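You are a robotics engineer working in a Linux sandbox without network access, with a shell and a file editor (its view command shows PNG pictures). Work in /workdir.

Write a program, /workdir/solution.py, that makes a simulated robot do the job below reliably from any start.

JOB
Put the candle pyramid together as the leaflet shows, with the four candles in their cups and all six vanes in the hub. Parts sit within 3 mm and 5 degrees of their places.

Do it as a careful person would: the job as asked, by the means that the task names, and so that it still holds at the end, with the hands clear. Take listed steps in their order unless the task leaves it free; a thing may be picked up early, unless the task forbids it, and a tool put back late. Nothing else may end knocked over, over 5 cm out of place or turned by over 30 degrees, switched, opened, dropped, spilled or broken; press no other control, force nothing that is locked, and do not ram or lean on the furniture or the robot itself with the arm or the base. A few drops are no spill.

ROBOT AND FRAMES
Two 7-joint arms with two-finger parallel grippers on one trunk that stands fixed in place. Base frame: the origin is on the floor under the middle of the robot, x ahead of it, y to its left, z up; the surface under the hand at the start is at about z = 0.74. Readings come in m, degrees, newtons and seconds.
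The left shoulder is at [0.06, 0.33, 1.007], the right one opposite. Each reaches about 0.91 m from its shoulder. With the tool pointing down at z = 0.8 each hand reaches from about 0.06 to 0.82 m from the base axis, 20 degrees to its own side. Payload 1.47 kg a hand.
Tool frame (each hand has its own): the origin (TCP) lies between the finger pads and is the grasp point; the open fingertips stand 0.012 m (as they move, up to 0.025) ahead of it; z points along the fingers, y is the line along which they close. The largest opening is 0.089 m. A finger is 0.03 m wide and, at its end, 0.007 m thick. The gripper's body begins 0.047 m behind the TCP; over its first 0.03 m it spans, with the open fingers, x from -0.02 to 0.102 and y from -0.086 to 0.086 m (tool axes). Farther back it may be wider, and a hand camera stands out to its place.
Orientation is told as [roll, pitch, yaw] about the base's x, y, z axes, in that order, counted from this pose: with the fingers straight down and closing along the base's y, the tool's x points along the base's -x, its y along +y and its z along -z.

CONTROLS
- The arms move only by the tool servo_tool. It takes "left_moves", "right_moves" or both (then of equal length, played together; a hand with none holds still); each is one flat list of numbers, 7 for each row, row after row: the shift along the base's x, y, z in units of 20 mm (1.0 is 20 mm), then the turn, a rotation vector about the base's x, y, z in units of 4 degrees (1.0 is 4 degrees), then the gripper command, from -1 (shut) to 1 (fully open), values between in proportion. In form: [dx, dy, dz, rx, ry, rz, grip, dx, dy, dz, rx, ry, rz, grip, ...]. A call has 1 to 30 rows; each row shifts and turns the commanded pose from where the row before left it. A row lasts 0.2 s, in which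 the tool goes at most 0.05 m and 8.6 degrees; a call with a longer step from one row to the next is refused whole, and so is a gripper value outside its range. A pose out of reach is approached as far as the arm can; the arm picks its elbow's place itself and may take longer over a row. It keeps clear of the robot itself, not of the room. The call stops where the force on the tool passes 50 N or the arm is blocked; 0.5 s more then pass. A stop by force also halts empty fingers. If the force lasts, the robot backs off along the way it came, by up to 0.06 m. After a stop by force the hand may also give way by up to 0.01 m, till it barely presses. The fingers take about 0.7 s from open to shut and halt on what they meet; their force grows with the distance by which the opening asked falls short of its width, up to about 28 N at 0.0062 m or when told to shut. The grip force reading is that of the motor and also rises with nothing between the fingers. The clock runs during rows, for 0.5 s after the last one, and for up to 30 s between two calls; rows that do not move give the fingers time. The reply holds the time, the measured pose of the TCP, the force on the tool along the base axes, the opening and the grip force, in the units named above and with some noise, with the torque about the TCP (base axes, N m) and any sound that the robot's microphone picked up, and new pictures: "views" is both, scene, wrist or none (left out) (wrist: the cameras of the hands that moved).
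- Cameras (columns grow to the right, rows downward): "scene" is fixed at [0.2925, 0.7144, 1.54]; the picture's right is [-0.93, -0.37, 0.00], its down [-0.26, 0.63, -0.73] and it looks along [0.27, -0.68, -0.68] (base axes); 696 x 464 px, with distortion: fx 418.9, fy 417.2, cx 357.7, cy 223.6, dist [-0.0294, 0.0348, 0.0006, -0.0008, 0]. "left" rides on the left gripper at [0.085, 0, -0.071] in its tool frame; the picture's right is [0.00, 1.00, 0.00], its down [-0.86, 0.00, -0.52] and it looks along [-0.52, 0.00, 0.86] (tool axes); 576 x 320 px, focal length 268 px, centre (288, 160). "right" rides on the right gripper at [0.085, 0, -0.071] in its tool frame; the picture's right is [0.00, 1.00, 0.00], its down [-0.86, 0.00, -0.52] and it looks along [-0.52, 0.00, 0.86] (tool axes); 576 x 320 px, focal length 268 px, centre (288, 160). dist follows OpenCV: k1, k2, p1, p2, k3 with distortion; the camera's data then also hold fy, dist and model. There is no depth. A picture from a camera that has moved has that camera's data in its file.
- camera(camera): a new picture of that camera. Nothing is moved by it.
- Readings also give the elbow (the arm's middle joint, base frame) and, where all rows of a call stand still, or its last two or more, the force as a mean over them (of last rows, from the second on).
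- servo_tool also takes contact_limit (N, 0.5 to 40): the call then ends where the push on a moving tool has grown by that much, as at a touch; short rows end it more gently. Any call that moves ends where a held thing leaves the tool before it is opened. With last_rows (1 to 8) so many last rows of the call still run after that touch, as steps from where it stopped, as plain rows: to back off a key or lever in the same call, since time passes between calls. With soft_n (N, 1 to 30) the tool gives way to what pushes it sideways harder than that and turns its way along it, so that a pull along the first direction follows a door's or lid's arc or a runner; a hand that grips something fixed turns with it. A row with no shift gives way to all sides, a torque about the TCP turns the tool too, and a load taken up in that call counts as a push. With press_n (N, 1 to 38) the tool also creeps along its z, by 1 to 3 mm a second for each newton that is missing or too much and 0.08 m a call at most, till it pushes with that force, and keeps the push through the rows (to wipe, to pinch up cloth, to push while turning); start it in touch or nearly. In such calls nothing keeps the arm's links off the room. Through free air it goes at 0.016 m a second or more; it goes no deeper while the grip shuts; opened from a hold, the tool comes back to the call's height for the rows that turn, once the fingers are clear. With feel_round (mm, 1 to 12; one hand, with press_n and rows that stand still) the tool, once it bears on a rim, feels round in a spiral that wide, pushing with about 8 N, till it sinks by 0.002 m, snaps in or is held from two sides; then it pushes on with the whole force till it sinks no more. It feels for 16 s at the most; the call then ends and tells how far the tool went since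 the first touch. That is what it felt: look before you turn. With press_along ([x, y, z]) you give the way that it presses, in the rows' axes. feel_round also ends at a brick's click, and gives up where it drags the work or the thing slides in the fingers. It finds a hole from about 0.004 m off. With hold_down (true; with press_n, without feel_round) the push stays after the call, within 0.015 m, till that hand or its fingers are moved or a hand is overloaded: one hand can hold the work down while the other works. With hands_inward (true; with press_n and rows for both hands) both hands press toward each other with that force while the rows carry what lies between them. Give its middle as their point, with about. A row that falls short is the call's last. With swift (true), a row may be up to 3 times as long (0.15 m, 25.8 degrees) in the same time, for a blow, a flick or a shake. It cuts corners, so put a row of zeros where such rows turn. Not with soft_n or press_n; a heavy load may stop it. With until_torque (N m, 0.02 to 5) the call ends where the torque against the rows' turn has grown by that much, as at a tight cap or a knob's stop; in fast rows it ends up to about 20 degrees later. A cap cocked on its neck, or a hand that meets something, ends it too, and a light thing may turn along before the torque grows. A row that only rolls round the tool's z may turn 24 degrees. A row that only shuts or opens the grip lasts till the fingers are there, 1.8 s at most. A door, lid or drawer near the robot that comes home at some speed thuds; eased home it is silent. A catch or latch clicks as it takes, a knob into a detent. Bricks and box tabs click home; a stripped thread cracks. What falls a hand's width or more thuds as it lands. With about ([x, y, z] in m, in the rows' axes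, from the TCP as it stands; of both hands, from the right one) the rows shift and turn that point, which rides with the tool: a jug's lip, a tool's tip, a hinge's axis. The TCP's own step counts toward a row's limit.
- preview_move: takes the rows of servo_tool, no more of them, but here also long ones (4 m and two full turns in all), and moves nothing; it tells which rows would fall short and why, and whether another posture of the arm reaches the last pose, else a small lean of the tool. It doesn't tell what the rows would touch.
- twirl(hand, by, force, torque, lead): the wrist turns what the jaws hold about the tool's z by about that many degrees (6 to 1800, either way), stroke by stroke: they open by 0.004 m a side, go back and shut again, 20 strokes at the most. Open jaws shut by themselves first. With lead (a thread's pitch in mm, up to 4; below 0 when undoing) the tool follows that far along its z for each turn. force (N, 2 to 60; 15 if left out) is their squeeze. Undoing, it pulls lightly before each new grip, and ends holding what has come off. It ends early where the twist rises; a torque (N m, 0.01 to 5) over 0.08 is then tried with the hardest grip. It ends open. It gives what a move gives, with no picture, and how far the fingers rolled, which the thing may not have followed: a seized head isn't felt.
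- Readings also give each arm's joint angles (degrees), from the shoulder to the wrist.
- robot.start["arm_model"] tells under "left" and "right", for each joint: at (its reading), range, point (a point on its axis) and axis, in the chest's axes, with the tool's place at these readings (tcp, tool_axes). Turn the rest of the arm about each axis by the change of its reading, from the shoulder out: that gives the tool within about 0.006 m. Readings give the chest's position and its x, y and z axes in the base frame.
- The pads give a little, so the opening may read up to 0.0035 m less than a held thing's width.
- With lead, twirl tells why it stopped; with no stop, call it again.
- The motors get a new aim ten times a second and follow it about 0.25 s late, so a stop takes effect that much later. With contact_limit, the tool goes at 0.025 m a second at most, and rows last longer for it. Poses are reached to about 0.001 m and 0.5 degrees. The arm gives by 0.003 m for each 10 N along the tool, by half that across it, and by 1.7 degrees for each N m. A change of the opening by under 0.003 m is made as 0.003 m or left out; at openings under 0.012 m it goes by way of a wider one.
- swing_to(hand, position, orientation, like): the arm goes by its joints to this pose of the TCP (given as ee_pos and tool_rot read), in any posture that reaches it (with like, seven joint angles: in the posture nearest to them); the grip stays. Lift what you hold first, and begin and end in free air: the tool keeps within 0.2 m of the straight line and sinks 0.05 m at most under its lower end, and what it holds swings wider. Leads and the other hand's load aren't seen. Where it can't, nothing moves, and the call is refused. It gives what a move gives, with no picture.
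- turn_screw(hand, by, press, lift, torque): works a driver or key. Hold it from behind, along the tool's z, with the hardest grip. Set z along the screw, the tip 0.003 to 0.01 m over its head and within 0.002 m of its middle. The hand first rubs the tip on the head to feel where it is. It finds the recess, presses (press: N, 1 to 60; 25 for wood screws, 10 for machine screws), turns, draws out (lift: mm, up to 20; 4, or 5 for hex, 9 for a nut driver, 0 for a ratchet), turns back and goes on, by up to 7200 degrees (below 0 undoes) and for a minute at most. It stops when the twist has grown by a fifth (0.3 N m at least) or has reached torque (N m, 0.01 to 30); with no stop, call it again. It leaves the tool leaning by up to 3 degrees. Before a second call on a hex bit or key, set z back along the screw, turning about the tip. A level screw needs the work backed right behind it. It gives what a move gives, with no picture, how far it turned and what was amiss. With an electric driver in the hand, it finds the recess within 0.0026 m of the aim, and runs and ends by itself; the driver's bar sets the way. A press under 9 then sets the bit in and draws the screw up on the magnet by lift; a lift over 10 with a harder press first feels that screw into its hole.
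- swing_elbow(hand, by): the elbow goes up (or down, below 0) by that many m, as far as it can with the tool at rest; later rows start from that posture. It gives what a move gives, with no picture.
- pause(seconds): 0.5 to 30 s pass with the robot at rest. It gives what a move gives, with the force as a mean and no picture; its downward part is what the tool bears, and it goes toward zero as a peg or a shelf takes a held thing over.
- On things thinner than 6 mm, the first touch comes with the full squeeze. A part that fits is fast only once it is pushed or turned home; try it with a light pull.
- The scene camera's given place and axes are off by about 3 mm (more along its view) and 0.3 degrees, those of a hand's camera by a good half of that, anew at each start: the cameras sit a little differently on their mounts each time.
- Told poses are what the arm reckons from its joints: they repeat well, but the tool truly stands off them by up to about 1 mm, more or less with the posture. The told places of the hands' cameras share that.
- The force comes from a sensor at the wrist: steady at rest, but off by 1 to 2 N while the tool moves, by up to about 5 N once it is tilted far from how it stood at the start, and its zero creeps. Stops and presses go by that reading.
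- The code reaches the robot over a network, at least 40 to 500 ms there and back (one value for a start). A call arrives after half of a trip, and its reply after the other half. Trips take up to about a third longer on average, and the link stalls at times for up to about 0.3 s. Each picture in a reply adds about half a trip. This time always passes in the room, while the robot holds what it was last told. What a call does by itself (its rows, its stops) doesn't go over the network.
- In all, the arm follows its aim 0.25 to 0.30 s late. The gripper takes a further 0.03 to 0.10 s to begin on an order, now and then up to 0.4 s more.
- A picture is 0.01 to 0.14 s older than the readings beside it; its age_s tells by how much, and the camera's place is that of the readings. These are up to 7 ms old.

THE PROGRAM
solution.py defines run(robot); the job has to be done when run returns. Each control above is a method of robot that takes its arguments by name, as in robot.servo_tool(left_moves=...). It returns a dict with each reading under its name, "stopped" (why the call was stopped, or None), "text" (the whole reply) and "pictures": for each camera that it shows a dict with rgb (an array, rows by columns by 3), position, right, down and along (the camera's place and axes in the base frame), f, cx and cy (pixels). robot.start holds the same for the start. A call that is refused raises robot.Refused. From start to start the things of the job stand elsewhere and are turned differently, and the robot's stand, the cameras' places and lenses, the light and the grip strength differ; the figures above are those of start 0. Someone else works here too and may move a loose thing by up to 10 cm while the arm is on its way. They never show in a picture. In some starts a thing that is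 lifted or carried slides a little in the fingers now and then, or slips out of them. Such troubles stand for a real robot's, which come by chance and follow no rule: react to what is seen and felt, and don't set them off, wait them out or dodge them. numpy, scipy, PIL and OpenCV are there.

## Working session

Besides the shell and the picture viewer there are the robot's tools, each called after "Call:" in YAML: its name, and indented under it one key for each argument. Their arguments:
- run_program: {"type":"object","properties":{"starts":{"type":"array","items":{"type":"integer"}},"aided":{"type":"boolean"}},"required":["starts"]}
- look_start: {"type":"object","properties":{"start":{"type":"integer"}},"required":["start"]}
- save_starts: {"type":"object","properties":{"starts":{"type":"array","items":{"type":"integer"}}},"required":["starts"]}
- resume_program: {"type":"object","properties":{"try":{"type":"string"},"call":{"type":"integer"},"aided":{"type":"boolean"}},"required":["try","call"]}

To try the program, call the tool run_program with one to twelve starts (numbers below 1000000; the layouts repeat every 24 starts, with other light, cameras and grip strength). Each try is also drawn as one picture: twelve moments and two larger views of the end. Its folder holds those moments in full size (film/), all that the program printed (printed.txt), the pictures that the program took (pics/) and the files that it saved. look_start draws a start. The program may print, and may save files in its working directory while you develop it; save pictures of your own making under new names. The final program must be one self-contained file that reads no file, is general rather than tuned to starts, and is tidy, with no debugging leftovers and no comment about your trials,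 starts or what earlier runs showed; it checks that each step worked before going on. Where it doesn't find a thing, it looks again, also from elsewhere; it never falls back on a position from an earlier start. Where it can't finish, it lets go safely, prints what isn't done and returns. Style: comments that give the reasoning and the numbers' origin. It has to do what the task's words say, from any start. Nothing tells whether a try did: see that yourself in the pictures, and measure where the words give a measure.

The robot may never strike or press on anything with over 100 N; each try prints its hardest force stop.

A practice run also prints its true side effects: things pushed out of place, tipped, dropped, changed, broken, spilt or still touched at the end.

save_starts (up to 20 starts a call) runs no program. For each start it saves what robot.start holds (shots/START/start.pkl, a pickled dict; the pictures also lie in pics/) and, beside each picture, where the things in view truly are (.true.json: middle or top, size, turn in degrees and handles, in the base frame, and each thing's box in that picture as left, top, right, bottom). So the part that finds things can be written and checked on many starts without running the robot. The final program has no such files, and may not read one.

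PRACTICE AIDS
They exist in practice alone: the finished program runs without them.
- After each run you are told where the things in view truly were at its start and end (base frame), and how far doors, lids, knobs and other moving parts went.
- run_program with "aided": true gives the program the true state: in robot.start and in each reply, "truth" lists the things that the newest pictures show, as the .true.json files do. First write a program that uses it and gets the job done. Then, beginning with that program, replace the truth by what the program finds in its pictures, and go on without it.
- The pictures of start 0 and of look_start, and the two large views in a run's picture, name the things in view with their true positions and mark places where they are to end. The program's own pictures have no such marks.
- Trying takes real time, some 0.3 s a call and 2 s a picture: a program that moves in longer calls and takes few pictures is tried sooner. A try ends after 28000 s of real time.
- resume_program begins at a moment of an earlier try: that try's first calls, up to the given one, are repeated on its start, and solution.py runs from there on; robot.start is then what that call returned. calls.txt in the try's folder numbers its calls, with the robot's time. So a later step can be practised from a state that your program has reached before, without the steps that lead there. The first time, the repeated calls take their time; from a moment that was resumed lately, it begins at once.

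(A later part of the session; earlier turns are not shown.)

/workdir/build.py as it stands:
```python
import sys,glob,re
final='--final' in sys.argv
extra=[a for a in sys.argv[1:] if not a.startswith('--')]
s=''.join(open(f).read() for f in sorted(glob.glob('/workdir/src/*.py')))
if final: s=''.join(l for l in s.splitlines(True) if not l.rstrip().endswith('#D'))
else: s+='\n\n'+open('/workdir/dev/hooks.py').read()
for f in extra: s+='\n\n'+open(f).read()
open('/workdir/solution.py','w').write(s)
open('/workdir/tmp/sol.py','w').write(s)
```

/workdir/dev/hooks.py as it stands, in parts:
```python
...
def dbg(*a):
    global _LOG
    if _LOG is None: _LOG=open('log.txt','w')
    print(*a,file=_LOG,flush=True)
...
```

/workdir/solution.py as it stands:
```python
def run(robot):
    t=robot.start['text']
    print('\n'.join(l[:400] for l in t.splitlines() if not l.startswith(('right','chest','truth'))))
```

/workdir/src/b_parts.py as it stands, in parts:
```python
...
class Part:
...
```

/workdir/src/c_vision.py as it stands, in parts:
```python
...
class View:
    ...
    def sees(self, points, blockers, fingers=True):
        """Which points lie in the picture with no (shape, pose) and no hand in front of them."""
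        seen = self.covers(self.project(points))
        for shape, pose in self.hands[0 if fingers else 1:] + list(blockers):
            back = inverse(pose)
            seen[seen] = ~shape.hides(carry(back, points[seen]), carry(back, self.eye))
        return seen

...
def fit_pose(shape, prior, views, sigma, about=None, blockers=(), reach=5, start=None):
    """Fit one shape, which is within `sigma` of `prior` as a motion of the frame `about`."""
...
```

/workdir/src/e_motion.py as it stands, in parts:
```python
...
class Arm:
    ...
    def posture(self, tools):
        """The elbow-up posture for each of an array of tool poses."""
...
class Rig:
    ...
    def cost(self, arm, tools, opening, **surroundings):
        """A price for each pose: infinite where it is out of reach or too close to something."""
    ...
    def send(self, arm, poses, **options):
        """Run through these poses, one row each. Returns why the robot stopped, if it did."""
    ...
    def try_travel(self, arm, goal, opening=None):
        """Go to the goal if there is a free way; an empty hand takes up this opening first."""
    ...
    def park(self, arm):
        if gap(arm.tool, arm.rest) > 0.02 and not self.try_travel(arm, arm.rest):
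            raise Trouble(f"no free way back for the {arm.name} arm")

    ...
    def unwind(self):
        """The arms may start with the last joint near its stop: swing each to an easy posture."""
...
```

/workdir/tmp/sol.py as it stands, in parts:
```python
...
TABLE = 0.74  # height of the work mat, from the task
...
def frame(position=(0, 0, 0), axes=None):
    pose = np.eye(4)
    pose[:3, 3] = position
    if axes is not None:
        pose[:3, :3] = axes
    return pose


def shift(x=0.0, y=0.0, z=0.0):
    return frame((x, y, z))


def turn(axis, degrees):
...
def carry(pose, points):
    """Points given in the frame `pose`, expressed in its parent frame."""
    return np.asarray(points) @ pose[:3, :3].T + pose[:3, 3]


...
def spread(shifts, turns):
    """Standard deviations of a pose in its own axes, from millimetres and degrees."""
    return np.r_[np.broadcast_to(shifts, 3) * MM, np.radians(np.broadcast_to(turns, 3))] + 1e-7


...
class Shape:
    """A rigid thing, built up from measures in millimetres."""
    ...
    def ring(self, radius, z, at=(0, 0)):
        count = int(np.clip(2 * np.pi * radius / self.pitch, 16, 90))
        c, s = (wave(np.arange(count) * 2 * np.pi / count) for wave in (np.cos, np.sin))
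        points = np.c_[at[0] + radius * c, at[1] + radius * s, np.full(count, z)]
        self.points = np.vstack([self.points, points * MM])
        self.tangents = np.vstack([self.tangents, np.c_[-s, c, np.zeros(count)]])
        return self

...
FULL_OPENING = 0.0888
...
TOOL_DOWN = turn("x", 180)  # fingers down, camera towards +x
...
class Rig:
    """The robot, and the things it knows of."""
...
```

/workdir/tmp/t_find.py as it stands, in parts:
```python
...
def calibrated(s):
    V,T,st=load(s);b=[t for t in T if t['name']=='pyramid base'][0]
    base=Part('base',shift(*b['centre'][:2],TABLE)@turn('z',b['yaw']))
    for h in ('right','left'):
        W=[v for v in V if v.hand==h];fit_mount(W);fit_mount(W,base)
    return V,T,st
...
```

View /workdir/tmp/v.png

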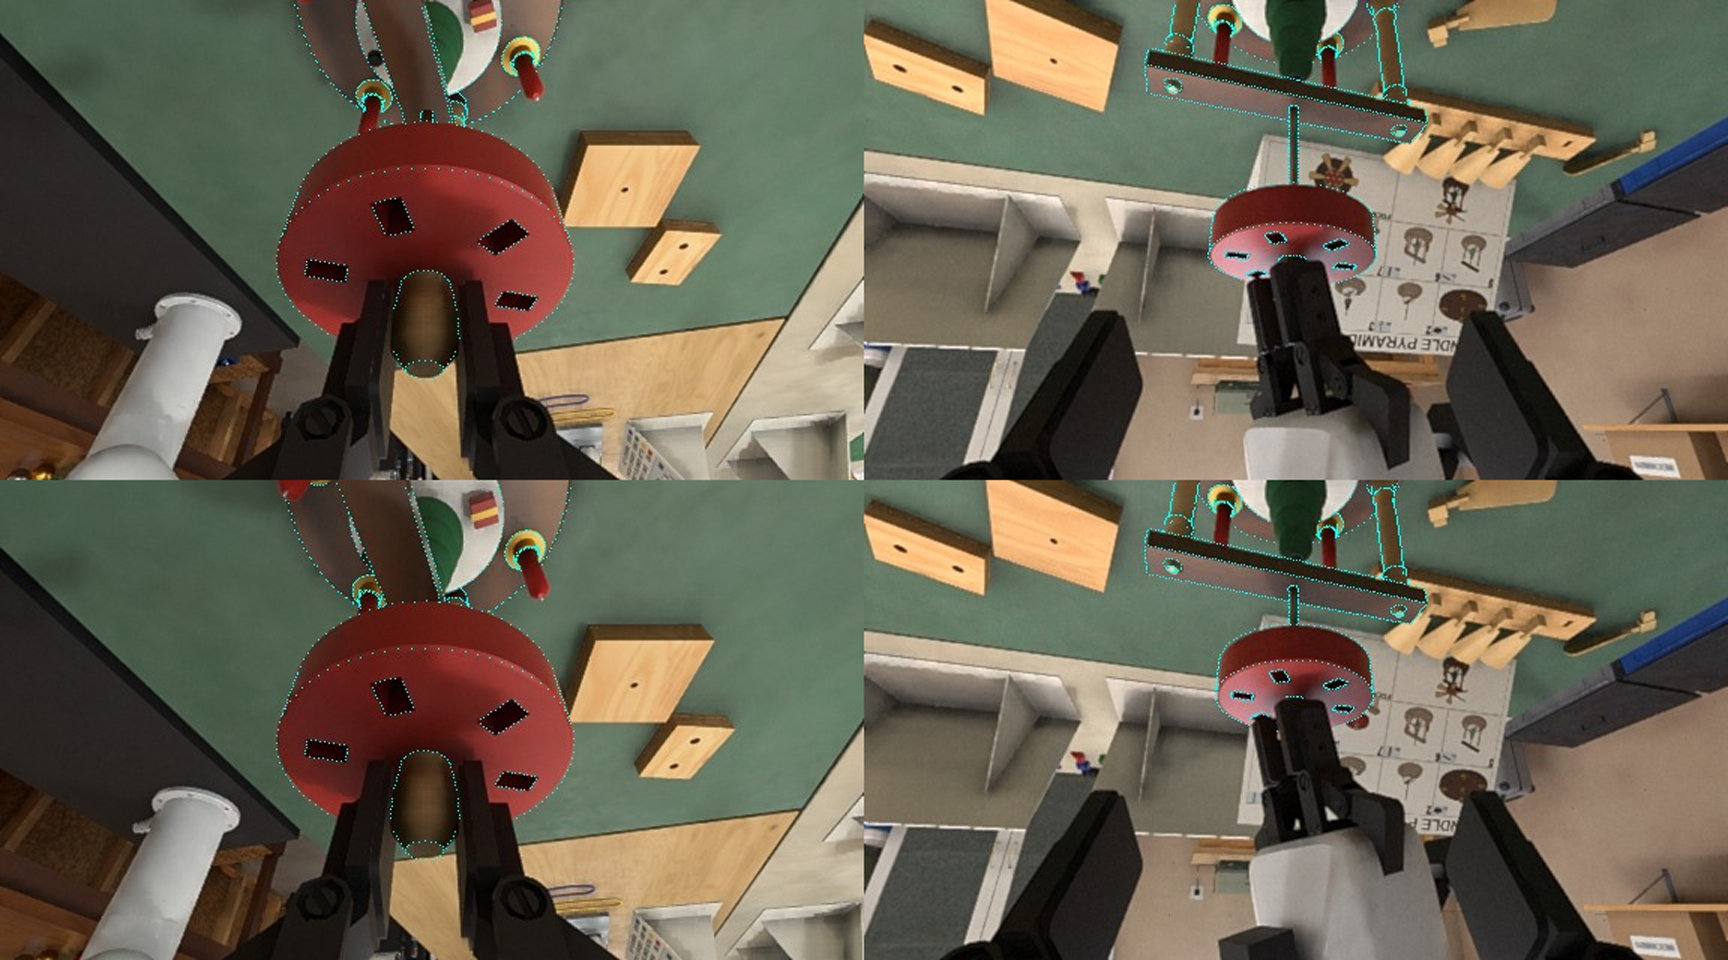

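```bash
cd /workdir && cat tmp/kin.py && cat > dev/elbow.py <<'E'
def run(robot):
    rig=Rig(robot); rig.unwind()
    import pickle
    rec=[]
    old=rig.note
    def note(reply):
        rec.append({k:v for k,v in reply.items() if k not in('pictures','truth')}); return old(reply)
    rig.note=note
    rig.parts=[Part('pyramid',shift(0.55,0,TABLE)),Part('leaflet',shift(0.8,0.2,TABLE))]
    rnd=np.random.default_rng(1)
    arm=rig.arms[1]
    r=robot.preview_move(left_moves=[10,-10,0,0,0,0,1, 30,0,0,0,0,0,1])
    print({k:v for k,v in r.items() if k not in ('pictures',)})
    r=robot.preview_move(left_moves=[1,-1,0,0,0,0,1])
    print({k:v for k,v in r.items() if k not in ('pictures',)})
    n=0
    while n<26:
        goal=frame((rnd.uniform(0.3,0.7),rnd.uniform(-0.05,0.5),rnd.uniform(1.0,1.15)))@turn('z',rnd.uniform(0,360))@turn('y',rnd.uniform(0,85))@turn('z',rnd.uniform(0,360))@TOOL_DOWN
        if not rig.cost(arm,goal[None],FULL_OPENING)[0]<1.2: continue
        n+=1
        try:
            if not rig.try_travel(arm,goal): continue
            for k in range(2):
                p=arm.posture(arm.tool[None])
                dbg(n,'pos',arm.tool[:3,3].round(2),'z',arm.tool[:3,2].round(2),'elbow dev',((arm.elbow-p.elbow[0])*1000).round(),'roll %.0f'%p.roll[0],np.round(arm.joints))
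                rig.send(arm,[arm.tool]*8)
            if n%3==0:
                r=rig.note(robot.swing_elbow(hand='left',by=0.2)); p=arm.posture(arm.tool[None])
                dbg('   swung',((arm.elbow-p.elbow[0])*1000).round(),np.round(arm.joints),r['stopped'])
                rig.send(arm,[shift(z=0.01)@arm.tool]*8); p=arm.posture(arm.tool[None])
                dbg('   after',((arm.elbow-p.elbow[0])*1000).round(),np.round(arm.joints))
            if n%2==0:
                rig.park(arm); p=arm.posture(arm.tool[None])
                dbg('   parked',((arm.elbow-p.elbow[0])*1000).round(),np.round(arm.joints))
        except Trouble as t:
            dbg('TROUBLE',t,rec[-1]['text'][:300],np.round(arm.joints))
    pickle.dump(rec,open('rec.pkl','wb'))
E
python3 build.py dev/elbow.py
```

```text
def fk(m,q):
    R=np.eye(3);t=np.zeros(3);pts=[];axs=[]
    for p,a,d in zip(m['point'],m['axis'],np.array(q)-np.array(m['at'])):
        p=np.array(p);a=np.array(a);a=a/np.linalg.norm(a)
        pts.append(R@p+t);axs.append(R@a)
        Q=Rot.from_rotvec(a*np.radians(d)).as_matrix()
        t=t+R@(p-Q@p);R=R@Q
    return R@np.array(m['tcp'])+t,R@np.array(m['tool_axes']).T,np.array(pts),np.array(axs)
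def swivel(m,q):
    _,_,P,A=fk(m,q)
    S,E,W=P[0],P[3],P[5];n=(W-S)/np.linalg.norm(W-S)
    up=np.array([0,0,1.])-n[2]*n;up/=np.linalg.norm(up);side=np.cross(up,n)
    return np.degrees(np.arctan2((E-S)@side,(E-S)@up))
```

Call:
run_program:
  starts: [11]
  aided: true

```text
start 11: the program ran to its end; ended at 322 s after 115 calls; force stops 0; side effects: none; picture: runs/016_start11/film.png
truly, at the start (base frame, m): pyramid base middle [0.544, 0.008, 0.764], turned -90.0 degrees; turntable middle [0.698, -0.216, 0.854], turned -106.0 degrees; wooden fir tree middle [0.445, -0.163, 0.777], turned -43.0 degrees; pillar middle [0.776, -0.337, 0.825], turned -111.0 degrees; pillar middle [0.758, -0.384, 0.825], turned -111.0 degrees; bridge bar middle [0.441, 0.31, 0.747], turned 76.0 degrees; candle middle [0.539, -0.329, 0.781], turned -87.0 degrees; candle middle [0.585, -0.326, 0.781], turned -87.0 degrees; candle middle [0.542, -0.375, 0.781], turned -87.0 degrees; candle middle [0.588, -0.372, 0.781], turned -87.0 degrees; vane hub middle [0.584, 0.344, 0.765], turned 1.0 degrees; vane middle [0.688, 0.511, 0.753], turned -45.0 degrees; vane middle [0.723, 0.373, 0.763], turned 0.0 degrees; vane middle [0.723, 0.321, 0.763], turned 0.0 degrees; vane middle [0.723, 0.269, 0.763], turned 0.0 degrees; vane middle [0.723, 0.217, 0.763], turned 0.0 degrees
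truly, at the end (base frame, m): pyramid base middle [0.544, 0.008, 0.764], turned -90.0 degrees; turntable middle [0.698, -0.216, 0.854], turned -106.0 degrees; wooden fir tree middle [0.445, -0.163, 0.777], turned -43.0 degrees; pillar middle [0.776, -0.337, 0.825], turned -111.0 degrees; pillar middle [0.758, -0.384, 0.825], turned -111.0 degrees; bridge bar middle [0.441, 0.31, 0.747], turned 76.0 degrees; candle middle [0.539, -0.329, 0.781], turned -87.0 degrees; candle middle [0.585, -0.326, 0.781], turned -87.0 degrees; candle middle [0.542, -0.375, 0.781], turned -87.0 degrees; candle middle [0.588, -0.372, 0.781], turned -87.0 degrees; vane hub middle [0.584, 0.344, 0.765], turned 1.0 degrees; vane middle [0.688, 0.511, 0.753], turned -45.0 degrees; vane middle [0.723, 0.373, 0.763], turned 0.0 degrees; vane middle [0.723, 0.321, 0.763], turned 0.0 degrees; vane middle [0.723, 0.269, 0.763], turned 0.0 degrees; vane middle [0.723, 0.217, 0.763], turned 0.0 degrees
0.0, 'tilt': 3, 'foot_top_z': [0.741, 0.786]}, {'name': 'vane', 'centre': [0.723, 0.217, 0.763], 'size': [0.111, 0.041, 0.039], 'yaw': 0.0, 'tilt': 3, 'foot_top_z': [0.741, 0.786]}]}
{'stopped': None, 'text': 'every row is in reach', 'every row is in reach': '', 'truth': [{'name': 'pyramid base', 'centre': [0.544, 0.008, 0.764], 'size': [0.21, 0.21, 0.047], 'yaw': -90.0, 'tilt': 0, 'foot_top_z': [0.74, 0.787]}, {'name': 'turntable', 'centre': [0.698, -0.216, 0.854], 'size': [0.104, 0.104, 0.217], 'yaw': -106.0, 'tilt': 0, 'foot_top_z': [0.746, 0.963]}, {'name': 'wooden fir tree', 'centre': [0.445, -0.163, 0.777], 'size': [0.048, 0.048, 0.075], 'yaw': -43.0, 'tilt': 0, 'foot_top_z': [0.74, 0.815]}, {'name': 'pillar', 'centre': [0.776, -0.337, 0.825], 'size': [0.018, 0.018, 0.159], 'yaw': -111.0, 'tilt':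 0, 'foot_top_z': [0.746, 0.905]}, {'name': 'pillar', 'centre': [0.758, -0.384, 0.825], 'size': [0.018, 0.018, 0.159], 'yaw': -111.0, 'tilt': 0, 'foot_top_z': [0.746, 0.905]}, {'name': 'bridge bar', 'centre': [0.441, 0.31, 0.747], 'size': [0.188, 0.024, 0.014], 'yaw': 76.0, 'tilt': 0, 'foot_top_z': [0.74, 0.754]}, {'name': 'candle', 'centre': [0.539, -0.329, 0.781], 'size': [0.014, 0.014, 0.07], 'yaw': -87.0, 'tilt': 0, 'foot_top_z': [0.746, 0.816]}, {'name': 'candle', 'centre': [0.585, -0.326, 0.781], 'size': [0.014, 0.014, 0.07], 'yaw': -87.0, 'tilt': 0, 'foot_top_z': [0.746, 0.816]}, {'name': 'candle', 'centre': [0.542, -0.375, 0.781], 'size': [0.014, 0.014, 0.07], 'yaw': -87.0, 'tilt': 0, 'foot_top_z': [0.746, 0.816]}, {'name': 'candle', 'centre': [0.588, -0.372, 0.781], 'size': [0.014, 0.014, 0.07], 'yaw': -87.0, 'tilt': 0, 'foot_top_z': [0.746, 0.816]}, {'name': 'vane hub', 'centre': [0.584, 0.344, 0.765], 'size': [0.092, 0.092, 0.05], 'yaw': 1.0, 'tilt': 0, 'foot_top_z': [0.74, 0.79]}, {'name': 'vane', 'centre': [0.688, 0.511, 0.753], 'size': [0.111, 0.041, 0.039], 'yaw': -45.0, 'tilt': 80, 'foot_top_z': [0.723, 0.782]}, {'name': 'vane', 'centre': [0.723, 0.373, 0.763], 'size': [0.111, 0.041, 0.039], 'yaw': 0.0, 'tilt': 3, 'foot_top_z': [0.741, 0.786]}, {'name': 'vane', 'centre': [0.723, 0.321, 0.763], 'size': [0.111, 0.041, 0.039], 'yaw': 0.0, 'tilt': 3, 'foot_top_z': [0.741, 0.786]}, {'name': 'vane', 'centre': [0.723, 0.269, 0.763], 'size': [0.111, 0.041, 0.039], 'yaw': 0.0, 'tilt': 3, 'foot_top_z': [0.741, 0.786]}, {'name': 'vane', 'centre': [0.723, 0.217, 0.763], 'size': [0.111, 0.041, 0.039], 'yaw': 0.0, 'tilt': 3, 'foot_top_z': [0.741, 0.786]}]}
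```

```bash
cd /workdir && head -c 500 runs/016_start11/printed.txt; echo; grep -v "rows " runs/016_start11/log.txt | cut -c1-200 | awk 'NR%1==0' | head -110
```

```text
{'stopped': None, 'text': 'left hand would fall short: row 2 (row 2: the arm is stretched; short by 0.446 m and 0.0 degrees; no clear posture reaches the last pose from here)', 'left hand would fall short': 'row 2 (row 2: the arm is stretched; short by 0.446 m and 0.0 degrees; no clear posture reaches the last pose from here)', 'truth': [{'name': 'pyramid base', 'centre': [0.544, 0.008, 0.764], 'size': [0.21, 0.21, 0.047], 'yaw': -90.0, 'tilt': 0, 'foot_top_z': [0.74, 0.787]}, {'name': 'turntabl
1 pos [0.51 0.47 1.02] z [-0.43  0.14 -0.89] elbow dev [-5. 42. -5.] roll -123 [-39.  21.  36.  84. -22. 104. 131.]
1 pos [0.51 0.47 1.02] z [-0.43  0.14 -0.89] elbow dev [-5. 42. -5.] roll -123 [-39.  21.  36.  84. -22. 104. 131.]
2 pos [0.43 0.38 1.05] z [ 0.19 -0.05 -0.98] elbow dev [-1.  2. -1.] roll 64 [-10. -28.  -1. 134.   5.  65. -64.]
2 pos [0.43 0.38 1.05] z [ 0.19 -0.05 -0.98] elbow dev [-1.  2. -1.] roll 64 [-10. -28.  -1. 134.   5.  65. -64.]
   parked [ 0. -0. -0.] [-39. -30.   0. 124.   0.  87.   1.]
3 pos [0.38 0.09 1.11] z [ 0.12 -0.65 -0.75] elbow dev [ -13. -162.  -32.] roll -99 [-34. -45.  34. 133.  64.  87.  82.]
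3 pos [0.38 0.09 1.11] z [ 0.12 -0.65 -0.75] elbow dev [ -13. -162.  -32.] roll -99 [-34. -45.  34. 133.  64.  87.  82.]
   swung [-16. -78.  -7.] [ -9. -37.  19. 134.  53.  73.  89.] None
   after [-16. -79.  -7.] [ -9. -37.  19. 133.  53.  74.  90.]
4 pos [0.34 0.3  1.06] z [ 0.13  0.82 -0.56] elbow dev [-78. -98. -25.] roll -105 [ -7. -34.  42. 138. -30.  89.  89.]
4 pos [0.34 0.3  1.06] z [ 0.12  0.82 -0.56] elbow dev [-78. -97. -26.] roll -105 [ -7. -34.  42. 138. -30.  89.  89.]
   parked [-53.  91. -15.] [  1. -36. -28. 123. -15.  89.  18.]
5 pos [0.54 0.41 1.11] z [ 0.41 -0.46 -0.79] elbow dev [-38. 209. -87.] roll 133 [ 66. -48. -65. 116. -17.  60. -92.]
5 pos [0.54 0.41 1.11] z [ 0.41 -0.46 -0.79] elbow dev [-38. 208. -88.] roll 133 [ 66. -48. -65. 116. -17.  60. -92.]
6 pos [0.34 0.06 1.04] z [ 0.17 -0.41 -0.89] elbow dev [28. 34. -3.] roll 11 [ 52. -36. -12. 145.   6.  47.  -2.]
6 pos [0.34 0.06 1.04] z [ 0.18 -0.41 -0.89] elbow dev [29. 35. -3.] roll 11 [ 52. -36. -12. 145.   6.  47.  -2.]
   swung [29. 35. -3.] [ 52. -36. -12. 145.   6.  47.  -2.] None
   after [28. 35. -3.] [ 52. -37. -12. 144.   6.  48.  -2.]
   parked [-59. 113. -20.] [  9. -38. -32. 123. -19.  91.  22.]
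7 pos [0.58 0.22 1.01] z [ 0.31 -0.02 -0.95] elbow dev [ 4. 15. -0.] roll 122 [  57.   -4.  -44.  119.   -8.   47. -119.]
7 pos [0.58 0.22 1.01] z [ 0.31 -0.02 -0.95] elbow dev [ 4. 15. -0.] roll 122 [  57.   -4.  -44.  119.   -8.   47. -119.]
8 pos [0.5  0.38 1.04] z [-0.08  0.7  -0.71] elbow dev [-1. -3.  1.] roll 7 [ 40.   2. -26. 110. -40.  88.  -8.]
8 pos [0.5  0.38 1.04] z [-0.08  0.7  -0.71] elbow dev [-1. -3.  1.] roll 7 [ 40.   2. -26. 110. -40.  88.  -8.]
   parked [-67. 139. -31.] [ 16. -41. -36. 122. -23.  93.  27.]
9 pos [0.37 0.17 1.04] z [-0.3   0.46 -0.84] elbow dev [-2. -3. -0.] roll 30 [ 59.   2. -23. 104. -11. 105. -30.]
9 pos [0.38 0.17 1.04] z [-0.3   0.46 -0.84] elbow dev [-1. -2. -0.] roll 30 [ 58.   2. -23. 104. -11. 105. -30.]
   swung [-1. -2. -0.] [ 58.   2. -23. 104. -11. 105. -30.] None
   after [-2. -2. -0.] [ 58.   2. -23. 102. -11. 107. -31.]
10 pos [0.55 0.33 1.08] z [ 0.2  -0.52 -0.83] elbow dev [-5. 22. -1.] roll -65 [ 36.  -6. -48. 110.  30.  71.  69.]
10 pos [0.55 0.33 1.08] z [ 0.2  -0.52 -0.83] elbow dev [-5. 22. -1.] roll -65 [ 36.  -6. -48. 110.  30.  71.  69.]
   parked [-70. 169. -45.] [ 24. -45. -39. 122. -27.  95.  31.]
11 pos [0.6  0.19 1.03] z [-0.02  0.02 -1.  ] elbow dev [ -6. -32.  -3.] roll -90 [ 38.  19. -29.  84.   8.  80.  84.]
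11 pos [0.6  0.19 1.03] z [-0.02  0.02 -1.  ] elbow dev [ -7. -31.  -3.] roll -90 [ 38.  19. -29.  84.   8.  80.  84.]
12 pos [0.45 0.37 1.  ] z [ 0.49 -0.17 -0.85] elbow dev [-12. 187. -60.] roll 55 [ 38. -53. -47. 152. -36.  42. -10.]
12 pos [0.45 0.37 1.  ] z [ 0.49 -0.17 -0.85] elbow dev [-12. 187. -60.] roll 55 [ 38. -52. -46. 152. -36.  42. -10.]
   swung [-11.  62.  -7.] [  8. -39. -18. 154.   5.  35. -40.] None
   after [-11.  60.  -6.] [  6. -39. -17. 153.   6.  37. -41.]
   parked [-20.  26.  -1.] [-26. -31.  -9. 124.  -4.  87.   6.]
13 pos [0.31 0.05 1.1 ] z [ 0.21  0.09 -0.97] elbow dev [-21. -15.  -1.] roll 114 [  42.  -23.   11.  119.   -9.   81. -119.]
13 pos [0.31 0.05 1.1 ] z [ 0.21  0.09 -0.97] elbow dev [-21. -15.  -1.] roll 114 [  42.  -23.   11.  119.   -9.   81. -119.]
14 pos [0.36 0.23 1.02] z [ 0.08  0.39 -0.92] elbow dev [-29. -50.  -5.] roll 15 [  8. -28.  21. 134. -13.  79. -24.]
14 pos [0.36 0.23 1.02] z [ 0.08  0.39 -0.92] elbow dev [-30. -50.  -5.] roll 15 [  8. -28.  21. 134. -13.  79. -24.]
   parked [-21.  29.  -1.] [-24. -31. -10. 124.  -5.  87.   8.]
15 pos [0.32 0.05 1.03] z [ 0.61  0.14 -0.78] elbow dev [-54. -24.  -5.] roll 97 [  42.  -28.   22.  140.  -32.   60. -106.]
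15 pos [0.32 0.05 1.03] z [ 0.6   0.15 -0.78] elbow dev [-54. -24.  -5.] roll 97 [  42.  -28.   22.  140.  -32.   60. -106.]
   swung [-19.  -7.  -0.] [  58.  -26.    8.  140.  -39.   64. -100.] None
   after [-20.  -8.  -1.] [  58.  -27.    8.  138.  -38.   65. -101.]
16 pos [0.35 0.15 1.02] z [ 0.31  0.23 -0.92] elbow dev [-26. -26.  -2.] roll -6 [ 33. -32.  11. 141. -18.  67.   0.]
16 pos [0.35 0.15 1.02] z [ 0.31  0.23 -0.92] elbow dev [-26. -26.  -2.] roll -6 [ 33. -32.  11. 141. -18.  67.   0.]
   parked [-50.  82. -11.] [ -2. -35. -25. 123. -14.  89.  17.]
17 pos [0.42 0.   1.11] z [ 0.46  0.63 -0.62] elbow dev [16.  7. -1.] roll 51 [ 49.  14.  19.  87. -49. 107. -48.]
17 pos [0.42 0.   1.11] z [ 0.46  0.63 -0.62] elbow dev [16.  7. -1.] roll 51 [ 49.  14.  19.  87. -49. 108. -48.]
18 pos [0.39 0.18 1.07] z [-0.34  0.3  -0.89] elbow dev [ 0. -0. -0.] roll 5 [ 27.  -0.   2.  99.  -6. 108.  -5.]
18 pos [0.39 0.18 1.07] z [-0.34  0.3  -0.89] elbow dev [-0.  0. -0.] roll 5 [ 27.  -0.   2.  99.  -6. 108.  -5.]
   swung [-0.  0. -0.] [ 27.  -0.   2.  99.  -6. 108.  -5.] None
   after [-0. -0. -0.] [ 27.  -0.   2.  98.  -6. 109.  -6.]
   parked [-50.  87. -13.] [ -1. -35. -26. 123. -15.  89.  18.]
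19 pos [0.35 0.16 1.05] z [-0.42  0.41 -0.81] elbow dev [ 2.  2. -0.] roll -18 [ 26.   3.   9. 100.  -7. 112.  19.]
19 pos [0.35 0.16 1.05] z [-0.42  0.41 -0.81] elbow dev [ 1.  1. -0.] roll -18 [ 26.   3.   9. 100.  -7. 112.  19.]
20 pos [0.55 0.29 1.  ] z [-0.33  0.86 -0.4 ] elbow dev [ 3.  5. -1.] roll 77 [ 24.  39.   4.  72. -47. 120. -76.]
20 pos [0.55 0.29 1.  ] z [-0.33  0.86 -0.4 ] elbow dev [ 3.  5. -1.] roll 77 [ 24.  39.   4.  72. -47. 120. -76.]
   parked [-28.  40.  -3.] [-19. -31. -14. 123.  -7.  87.   9.]
21 pos [0.57 0.33 1.02] z [-0.09 -0.01 -1.  ] elbow dev [-0.  0.  0.] roll 5 [-1. 10.  0. 94.  1. 81. -4.]
21 pos [0.57 0.33 1.02] z [-0.09 -0.01 -1.  ] elbow dev [0. 0. 0.] roll 5 [-1. 10.  0. 94.  1. 81. -4.]
   swung [0. 0. 0.] [-1. 10.  0. 94.  1. 81. -4.] None
   after [1. 0. 0.] [-1. 10.  0. 92.  1. 83. -4.]
22 pos [0.56 0.47 1.05] z [-0.   0.1 -1. ] elbow dev [-0. -2. -0.] roll 41 [ -9.   6.  -4.  96.  -5.  77. -41.]
22 pos [0.56 0.47 1.05] z [-0.   0.1 -1. ] elbow dev [ 1. -2. -0.] roll 41 [ -9.   6.  -4.  96.  -5.  77. -41.]
   parked [-22.  31.  -2.] [-23. -31. -11. 123.  -5.  87.   7.]
23 pos [ 0.45 -0.02  1.1 ] z [-0.1  -0.02 -1.  ] elbow dev [27. 29. -4.] roll -85 [ 3. 16. 45. 80. -6. 91. 93.]
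23 pos [ 0.45 -0.02  1.1 ] z [-0.09 -0.02 -1.  ] elbow dev [28. 29. -4.] roll -85 [ 3. 16. 45. 80. -6. 91. 93.]
24 pos [0.41 0.27 1.12] z [ 0.04 -0.41 -0.91] elbow dev [  3. -23.  -1.] roll -25 [-17. -26.   8. 119.  28.  89.  22.]
24 pos [0.41 0.27 1.12] z [ 0.04 -0.41 -0.91] elbow dev [  4. -23.  -0.] roll -25 [-17. -26.   8. 119.  28.  89.  22.]
   swung [  4. -23.  -0.] [-17. -26.   8. 119.  28.  89.  22.] None
   after [  4. -22.  -1.] [-17. -26.   8. 118.  28.  90.  23.]
   parked [-11.  15.  -1.] [-31. -30.  -6. 124.  -3.  87.   4.]
25 pos [0.38 0.08 1.08] z [ 0.65  0.09 -0.76] elbow dev [-147. -172.  -84.] roll -96 [-11. -56.  50. 142.  18.  48.  50.]
25 pos [0.38 0.08 1.08] z [ 0.65  0.09 -0.76] elbow dev [-147. -172.  -83.] roll -95 [-11. -56.  50. 142.  18.  48.  49.]
26 pos [0.39 0.38 1.04] z [-0.59  0.36 -0.72] elbow dev [  -2. -103.  -21.] roll -83 [-94. -23.  89. 107.  -6. 107.  64.]
26 pos [0.39 0.38 1.04] z [-0.59  0.36 -0.72] elbow dev [  -2. -103.  -21.] roll -83 [-94. -23.  89. 107.  -6. 107.  64.]
   parked [ 27. -30.  -2.] [-55. -31.  12. 124.   6.  87.  -5.]
```

```bash
cd /workdir && cat tmp/data.py; sed -n 1,40p tmp/t_find.py; cat tmp/t_plan.py
```

```text
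import sys,pickle,glob,json
sys.path.insert(0,'/workdir/tmp')
from sol import *
from util import hcat,vcat,mont
def load(s):
    L=pickle.load(open(glob.glob(f'/workdir/runs/01[01]_start{s}/log.pkl')[0],'rb'))
    V=[View(v['pic'],np.eye(4),v['tool'],v['opening']) for v in L['views']]
    for v,w in zip(V,L['views']): v.hand=w['hand']
    T={}
    for v in L['views']:
        tr=v['truth']
        for t in (tr['things'] if isinstance(tr,dict) else tr) or []: T[(t['name'],tuple(np.round(t['centre'],2)))]=t
    return V,list(T.values()),L['start']
def ortho(V,z=0.75,res=0.002):
    X,Y=np.meshgrid(np.arange(1.08,0.18,-res),np.arange(0.72,-0.72,-res),indexing='ij')
    P=np.stack([X,Y,np.full_like(X,z)],-1).reshape(-1,3);best=np.full(len(P),9.);out=np.zeros((len(P),3),np.uint8)
    for v in V:
        px=v.project(P);ok=v.covers(px)
        ok&=~((px[:,1]>195)&(np.abs(px[:,0]-288)>80))
        d=np.where(ok,np.linalg.norm(P[:,:2]-v.eye[:2],axis=1),9)
        b=d<best;best[b]=d[b];q=px[b].round().astype(int);out[b]=v.rgb[q[:,1],q[:,0],::-1]
    return out.reshape(*X.shape,3)
from data import *
import time,sol
NAME={'pyramid base':'base','turntable':'turntable','wooden fir tree':'tree','pillar':'pillar','bridge bar':'bar','candle':'candle','vane hub':'hub','vane':'vane'}
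def draw(view,parts,s=1):
    im=cv2.resize(view.rgb[...,::-1].astype(np.uint8),None,fx=s,fy=s,interpolation=cv2.INTER_CUBIC)
    for p in parts:
        px=view.project(carry(p.pose,view.edges_of(p.shape,p.pose,[])[0]))
        for u,v in (px+.5)*s-.5: im[int(round(v)),int(round(u))]=(255,255,0)
    return im
def calibrated(s):
    V,T,st=load(s);b=[t for t in T if t['name']=='pyramid base'][0]
    base=Part('base',shift(*b['centre'][:2],TABLE)@turn('z',b['yaw']))
    for h in ('right','left'):
        W=[v for v in V if v.hand==h];fit_mount(W);fit_mount(W,base)
    return V,T,st
if __name__=='__main__':
  for s in map(int,sys.argv[1:]):
    sol._LOG=open(f'find{s}.txt','w')
    V,T,_=calibrated(s);t0=time.time()
    votes=Votes(V,(0.2,-0.8),(1.05,0.8),0.004);mat=votes.mat_corners();votes.claim_beyond(*mat)
    parts=[votes.leaflet()]
    take_stock(votes,parts)
    out=[];used=set()
    for t in T:
        k=NAME.get(t['name'])
        if not k: continue
        d=min([(np.linalg.norm(p.middle-t['centre']),i) for i,p in enumerate(parts) if p.kind==k],default=(1,0))
        if d[0]>.02: out.append('MISS '+k+str(t['centre']));continue
        p=parts[d[1]];used.add(d[1]);dy=(heading(p.pose)-t['yaw']);per={'base':180,'bar':180,'hub':60,'vane':360}.get(k,1e-3);dy=(dy+per/2)%per-per/2;dt=tilt(p.pose)-t['tilt']
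        if d[0]>.0042 or abs(dy)>3 or abs(dt)>3: out.append('%s e%.0f dy%.0f dt%.0f'%(k,d[0]*1000,dy,dt))
    out+=['+%s%s t%.0f'%(p.kind,p.middle[:2].round(2),tilt(p.pose)) if p.kind in KIT else p.kind[:3]+('(%.3f %.3f h%.0f)'%(*p.pose[:2,3],heading(p.pose)) if p.kind=='leaflet' else '') for i,p in enumerate(parts) if i not in used]
    print(s,'%.0fs'%(time.time()-t0),len(parts),'; '.join(out),flush=True)
    pickle.dump(([(p.kind,p.pose) for p in parts],mat),open(f'parts{s}.pkl','wb'))
    mont([draw(V[i],parts,1) for i in (1,2,8,9)],'m1.png',2,1)
import sys,pickle,time
sys.path.insert(0,'/workdir/tmp')
from sol import *
class Fake: pass
def make(s):
    r=Fake();r.start=pickle.load(open(f'/workdir/shots/{s}/start.pkl','rb'))
    rig=Rig(r);P,rig.mat=pickle.load(open(f'/workdir/tmp/parts{s}.pkl','rb'))
    rig.parts=[Part(k,p) for k,p in P]
    for a in rig.arms: a.tool=a.rest
    for p in rig.all_of('vane'):
        if tilt(p.pose)>10: p.pose=shift(z=TABLE-carry(p.pose,p.shape.corners)[:,2].min())@p.pose
    return rig
def lean(g): return round(float(np.degrees(np.arctan2(g.tool[2,0],-g.tool[2,2]))))
if __name__=='__main__':
  for s in map(int,sys.argv[1:]):
    rig=make(s);out=[];t0=time.time()
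    for v in rig.all_of('vane'):
        for plan in early_move(rig,v): out.append('EARLY%s'%v.middle[:2].round(2));v.pose=plan.stop;out.append(str(v.middle[:2].round(2)))
    for kind in STEPS:
        while (seats:=free_seats(rig,kind)):
            loose=[p for p in rig.all_of(kind) if not p.seat]
            plan=next(iter(Planner(rig,loose[0],seats).plans(loose)),None)
            if not plan:
                p=loose[0]
                out.append('**NO %s at %s**'%(kind,p.middle[:2].round(2)));p.seat=seats[0];p.pose=seats[0].pose;continue
            tag='%s%s%s'%(kind[:2],plan.arm.name[0].upper(),'~' if plan.grip.rough else '')
            if plan.stop is not None:
                plan.part.pose=plan.stop;out.append(tag+'_STOP%s:%.1f'%(plan.part.middle[:2].round(2),plan.price));continue
            arm=rig.other(plan.arm) if plan.second else plan.arm;g=plan.second or plan.grip
            g0=min(grips(kind),key=lambda x:min(np.abs(S@x.tool-g.tool).max() for S in symmetries(kind)))
            c=seat_costs(rig,arm,plan.part,seats,[g0]);_,i,j=ranked(c)[0]
            plan.part.seat=seats[i];plan.part.pose=seats[i].pose@spins(kind)[j]
            if plan.price>(3.5 if not plan.second else 6) or plan.grip.rough: out.append('%s%s%d:%.1f'%(tag,'>' if plan.second else '',lean(g0),plan.price))
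    print(s,'%.0fs'%(time.time()-t0),' '.join(out),flush=True)
```

```bash
cd /workdir/tmp && cat > t_tt.py <<'E'
from t_find import *
sub={'disc top':Shape().ring(52,30),'disc bot':Shape().ring(52,24),'collar top':Shape().ring(9,52),'collar bot':Shape().ring(9,30)}
res={k:[] for k in sub}
for s in (0,1,3,5,7,8,11,14,20,23):
    V,T,_=calibrated(s)
    t=[t for t in T if t['name']=='turntable'][0]
    if t['tilt']>0: continue
    pose=shift(t['centre'][0],t['centre'][1],0.746)
    W=[v for v in V if v.sees(carry(pose,[(0,0,.03)]),[])[0]]
    whole=fit_pose(SHAPES['turntable'],pose,W,spread((1,1,3),0.1),reach=4)
    out=[round((whole.pose[2,3]-0.746)*1000,1)]
    for k,sh in sub.items():
        f=fit_pose(sh,whole.pose,W,spread((0.1,0.1,2),0.01),blockers=[(SHAPES['turntable'],whole.pose)],reach=2)
        out.append((k,round((f.pose[2,3]-0.746)*1000,1),round(float(f.support),2)))
    print(s,len(W),out)
E
python3 t_tt.py
```

```text
0 5 [np.float64(1.1), ('disc top', np.float64(1.6), 0.88), ('disc bot', np.float64(7.4), 0.89), ('collar top', np.float64(2.5), 0.62), ('collar bot', np.float64(-0.0), 0.98)]
1 4 [np.float64(-5.0), ('disc top', np.float64(-4.8), 0.95), ('disc bot', np.float64(1.0), 0.95), ('collar top', np.float64(-4.8), 0.63), ('collar bot', np.float64(-5.5), 1.0)]
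3 3 [np.float64(-5.0), ('disc top', np.float64(-4.7), 0.94), ('disc bot', np.float64(-0.1), 0.97), ('collar top', np.float64(-5.0), 0.61), ('collar bot', np.float64(-5.5), 1.0)]
5 5 [np.float64(-4.6), ('disc top', np.float64(-4.5), 0.96), ('disc bot', np.float64(1.4), 0.97), ('collar top', np.float64(-4.1), 0.62), ('collar bot', np.float64(-5.8), 0.97)]
7 5 [np.float64(1.9), ('disc top', np.float64(2.1), 0.86), ('disc bot', np.float64(6.7), 0.85), ('collar top', np.float64(-0.0), 0.6), ('collar bot', np.float64(0.9), 0.86)]
8 3 [np.float64(-4.2), ('disc top', np.float64(-4.5), 0.78), ('disc bot', np.float64(-1.5), 0.81), ('collar top', np.float64(-4.5), 0.64), ('collar bot', np.float64(-6.0), 0.69)]
11 5 [np.float64(1.9), ('disc top', np.float64(2.0), 0.95), ('disc bot', np.float64(8.0), 0.95), ('collar top', np.float64(2.1), 0.62), ('collar bot', np.float64(1.1), 1.0)]
14 5 [np.float64(2.4), ('disc top', np.float64(2.4), 0.91), ('disc bot', np.float64(8.3), 0.9), ('collar top', np.float64(0.6), 0.57), ('collar bot', np.float64(1.6), 0.99)]
20 5 [np.float64(2.9), ('disc top', np.float64(2.7), 0.94), ('disc bot', np.float64(8.4), 0.94), ('collar top', np.float64(1.6), 0.58), ('collar bot', np.float64(1.9), 0.96)]
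23 5 [np.float64(2.9), ('disc top', np.float64(3.0), 0.94), ('disc bot', np.float64(8.9), 0.95), ('collar top', np.float64(2.3), 0.59), ('collar bot', np.float64(2.1), 0.98)]
```

```bash
cd /workdir && grep -n "fit \|turntable" runs/012_start11/log.txt | sed -n 1,36p | cut -c1-150; python3 - <<'E'
import cv2,numpy as np
ims=[cv2.imread('runs/012_start11/fit%03d.jpg'%k) for k in (2,5)]
cv2.imwrite('tmp/v.png',cv2.resize(np.vstack(ims),None,fx=1.5,fy=1.5,interpolation=cv2.INTER_CUBIC))
E
```

```text
51:      try turntable 0 0.88 0.88 0.81 [ 0.698 -0.219  0.855] 39 0
52:      try turntable 1 0.85 0.87 0.81 [ 0.698 -0.219  0.849] 39 0
53:      try turntable 2 0.79 0.79 0.29 [ 0.728 -0.197  0.838] 34 20
54:      try turntable 2 0.78 0.78 0.27 [ 0.72  -0.192  0.838] 43 24
55:      try turntable 2 0.77 0.82 0.43 [ 0.686 -0.185  0.838] 110 15
56:      try turntable 2 0.76 0.77 0.29 [ 0.68  -0.187  0.838] 114 30
57:      try turntable 2 0.74 0.73 0.30 [ 0.709 -0.184  0.838] 79 26
58:      try turntable 2 0.73 0.75 0.32 [ 0.731 -0.217  0.838] 17 19
59:      try turntable 2 0.72 0.68 0.31 [ 0.681 -0.241  0.838] -113 23
60:      try turntable 2 0.72 0.74 0.33 [ 0.723 -0.238  0.838] -39 21
61:      try turntable 2 0.71 0.68 0.28 [ 0.67  -0.234  0.838] -137 23
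62:      try turntable 2 0.71 0.72 0.33 [ 0.689 -0.242  0.838] -113 29
63:   found turntable 1.69 [ 0.697 -0.217  0.857]
182:take turntable right price 0.1 grip [-1.7, 1.0, 205.9, 168.8, -45.2, 22.2] w 6  
183:    fit 1 views [13] offs []
184:       turntable sup 0.87 n 348 fill 0.96 d [0.6, 0.1, 0.6, 0.0, 0.1, 0.0] T [0.0, -0.5, 4.0] tilt 0.1/0.0
199:    fit 2 views [14, 15] offs [[-0.5, 0.3, 0.7]]
200:       turntable sup 0.74 n 588 fill 0.89 d [0.5, -0.3, 1.2, 0.1, -0.3, 0.0] T [0.5, 0.7, 2.4] tilt 0.6/0.0
203:    fit 3 views [16, 17] offs [[-0.5, 0.2, 0.8]]
204:       turntable sup 0.75 n 609 fill 0.89 d [0.1, 0.4, 0.1, 0.0, 0.1, 0.0] T [0.6, 0.6, 2.4] tilt 0.3/1.0
215:    fit 4 views [18, 19] offs [[-0.5, 0.2, 1.0]]
216:       turntable sup 0.77 n 636 fill 0.89 d [-0.1, -0.2, 0.1, -0.1, -0.1, 0.0] T [0.5, 0.0, 2.6] tilt 0.2/0.0
221:    fit 5 views [20, 21] offs [[-0.1, 0.0, 0.5]]
222:       turntable sup 0.81 n 636 fill 0.90 d [0.1, -0.1, -0.6, -0.1, 0.1, 0.0] T [0.3, 0.3, 2.3] tilt 0.2/0.0
224:   SEATED turntable [0.0, 0.2, 0.9, 0.0, 0.0, -0.2] 0.81275105
231:    fit 6 views [22] offs []
248:    fit 7 views [23, 24] offs [[0.5, -0.2, -0.6]]
250:       turntable sup 0.75 n 342 fill 0.85 d [0.2, 0.1, -0.9, 0.3, -0.5, 0.0] T [-0.4, -0.6, 0.9] tilt 0.5/0.0
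253:    fit 8 views [25, 26] offs [[0.4, -0.5, -0.8]]
255:       turntable sup 0.79 n 310 fill 0.87 d [-0.1, 0.0, 0.7, -0.3, 0.4, 0.0] T [0.0, -0.8, 2.5] tilt 0.1/0.0
258:    fit 9 views [27, 28] offs [[0.1, -0.2, -1.0]]
260:       turntable sup 0.78 n 314 fill 0.87 d [-0.1, 0.0, 0.1, -0.1, 0.1, 0.0] T [0.1, -1.0, 3.2] tilt 0.1/0.0
263:    fit 10 views [29, 30] offs [[-0.1, -0.1, -1.0]]
265:       turntable sup 0.77 n 312 fill 0.89 d [-0.1, -0.1, 0.1, -0.1, 0.1, 0.0] T [0.3, -1.1, 3.7] tilt 0.3/0.0
280:    fit 11 views [31, 32] offs [[0.5, -0.2, -0.6]]
282:       turntable sup 0.67 n 231 fill 0.70 d [0.1, 0.2, 0.0, -0.1, -0.2, 0.0] T [-0.6, -0.6, 3.4] tilt 0.3/0.0
```

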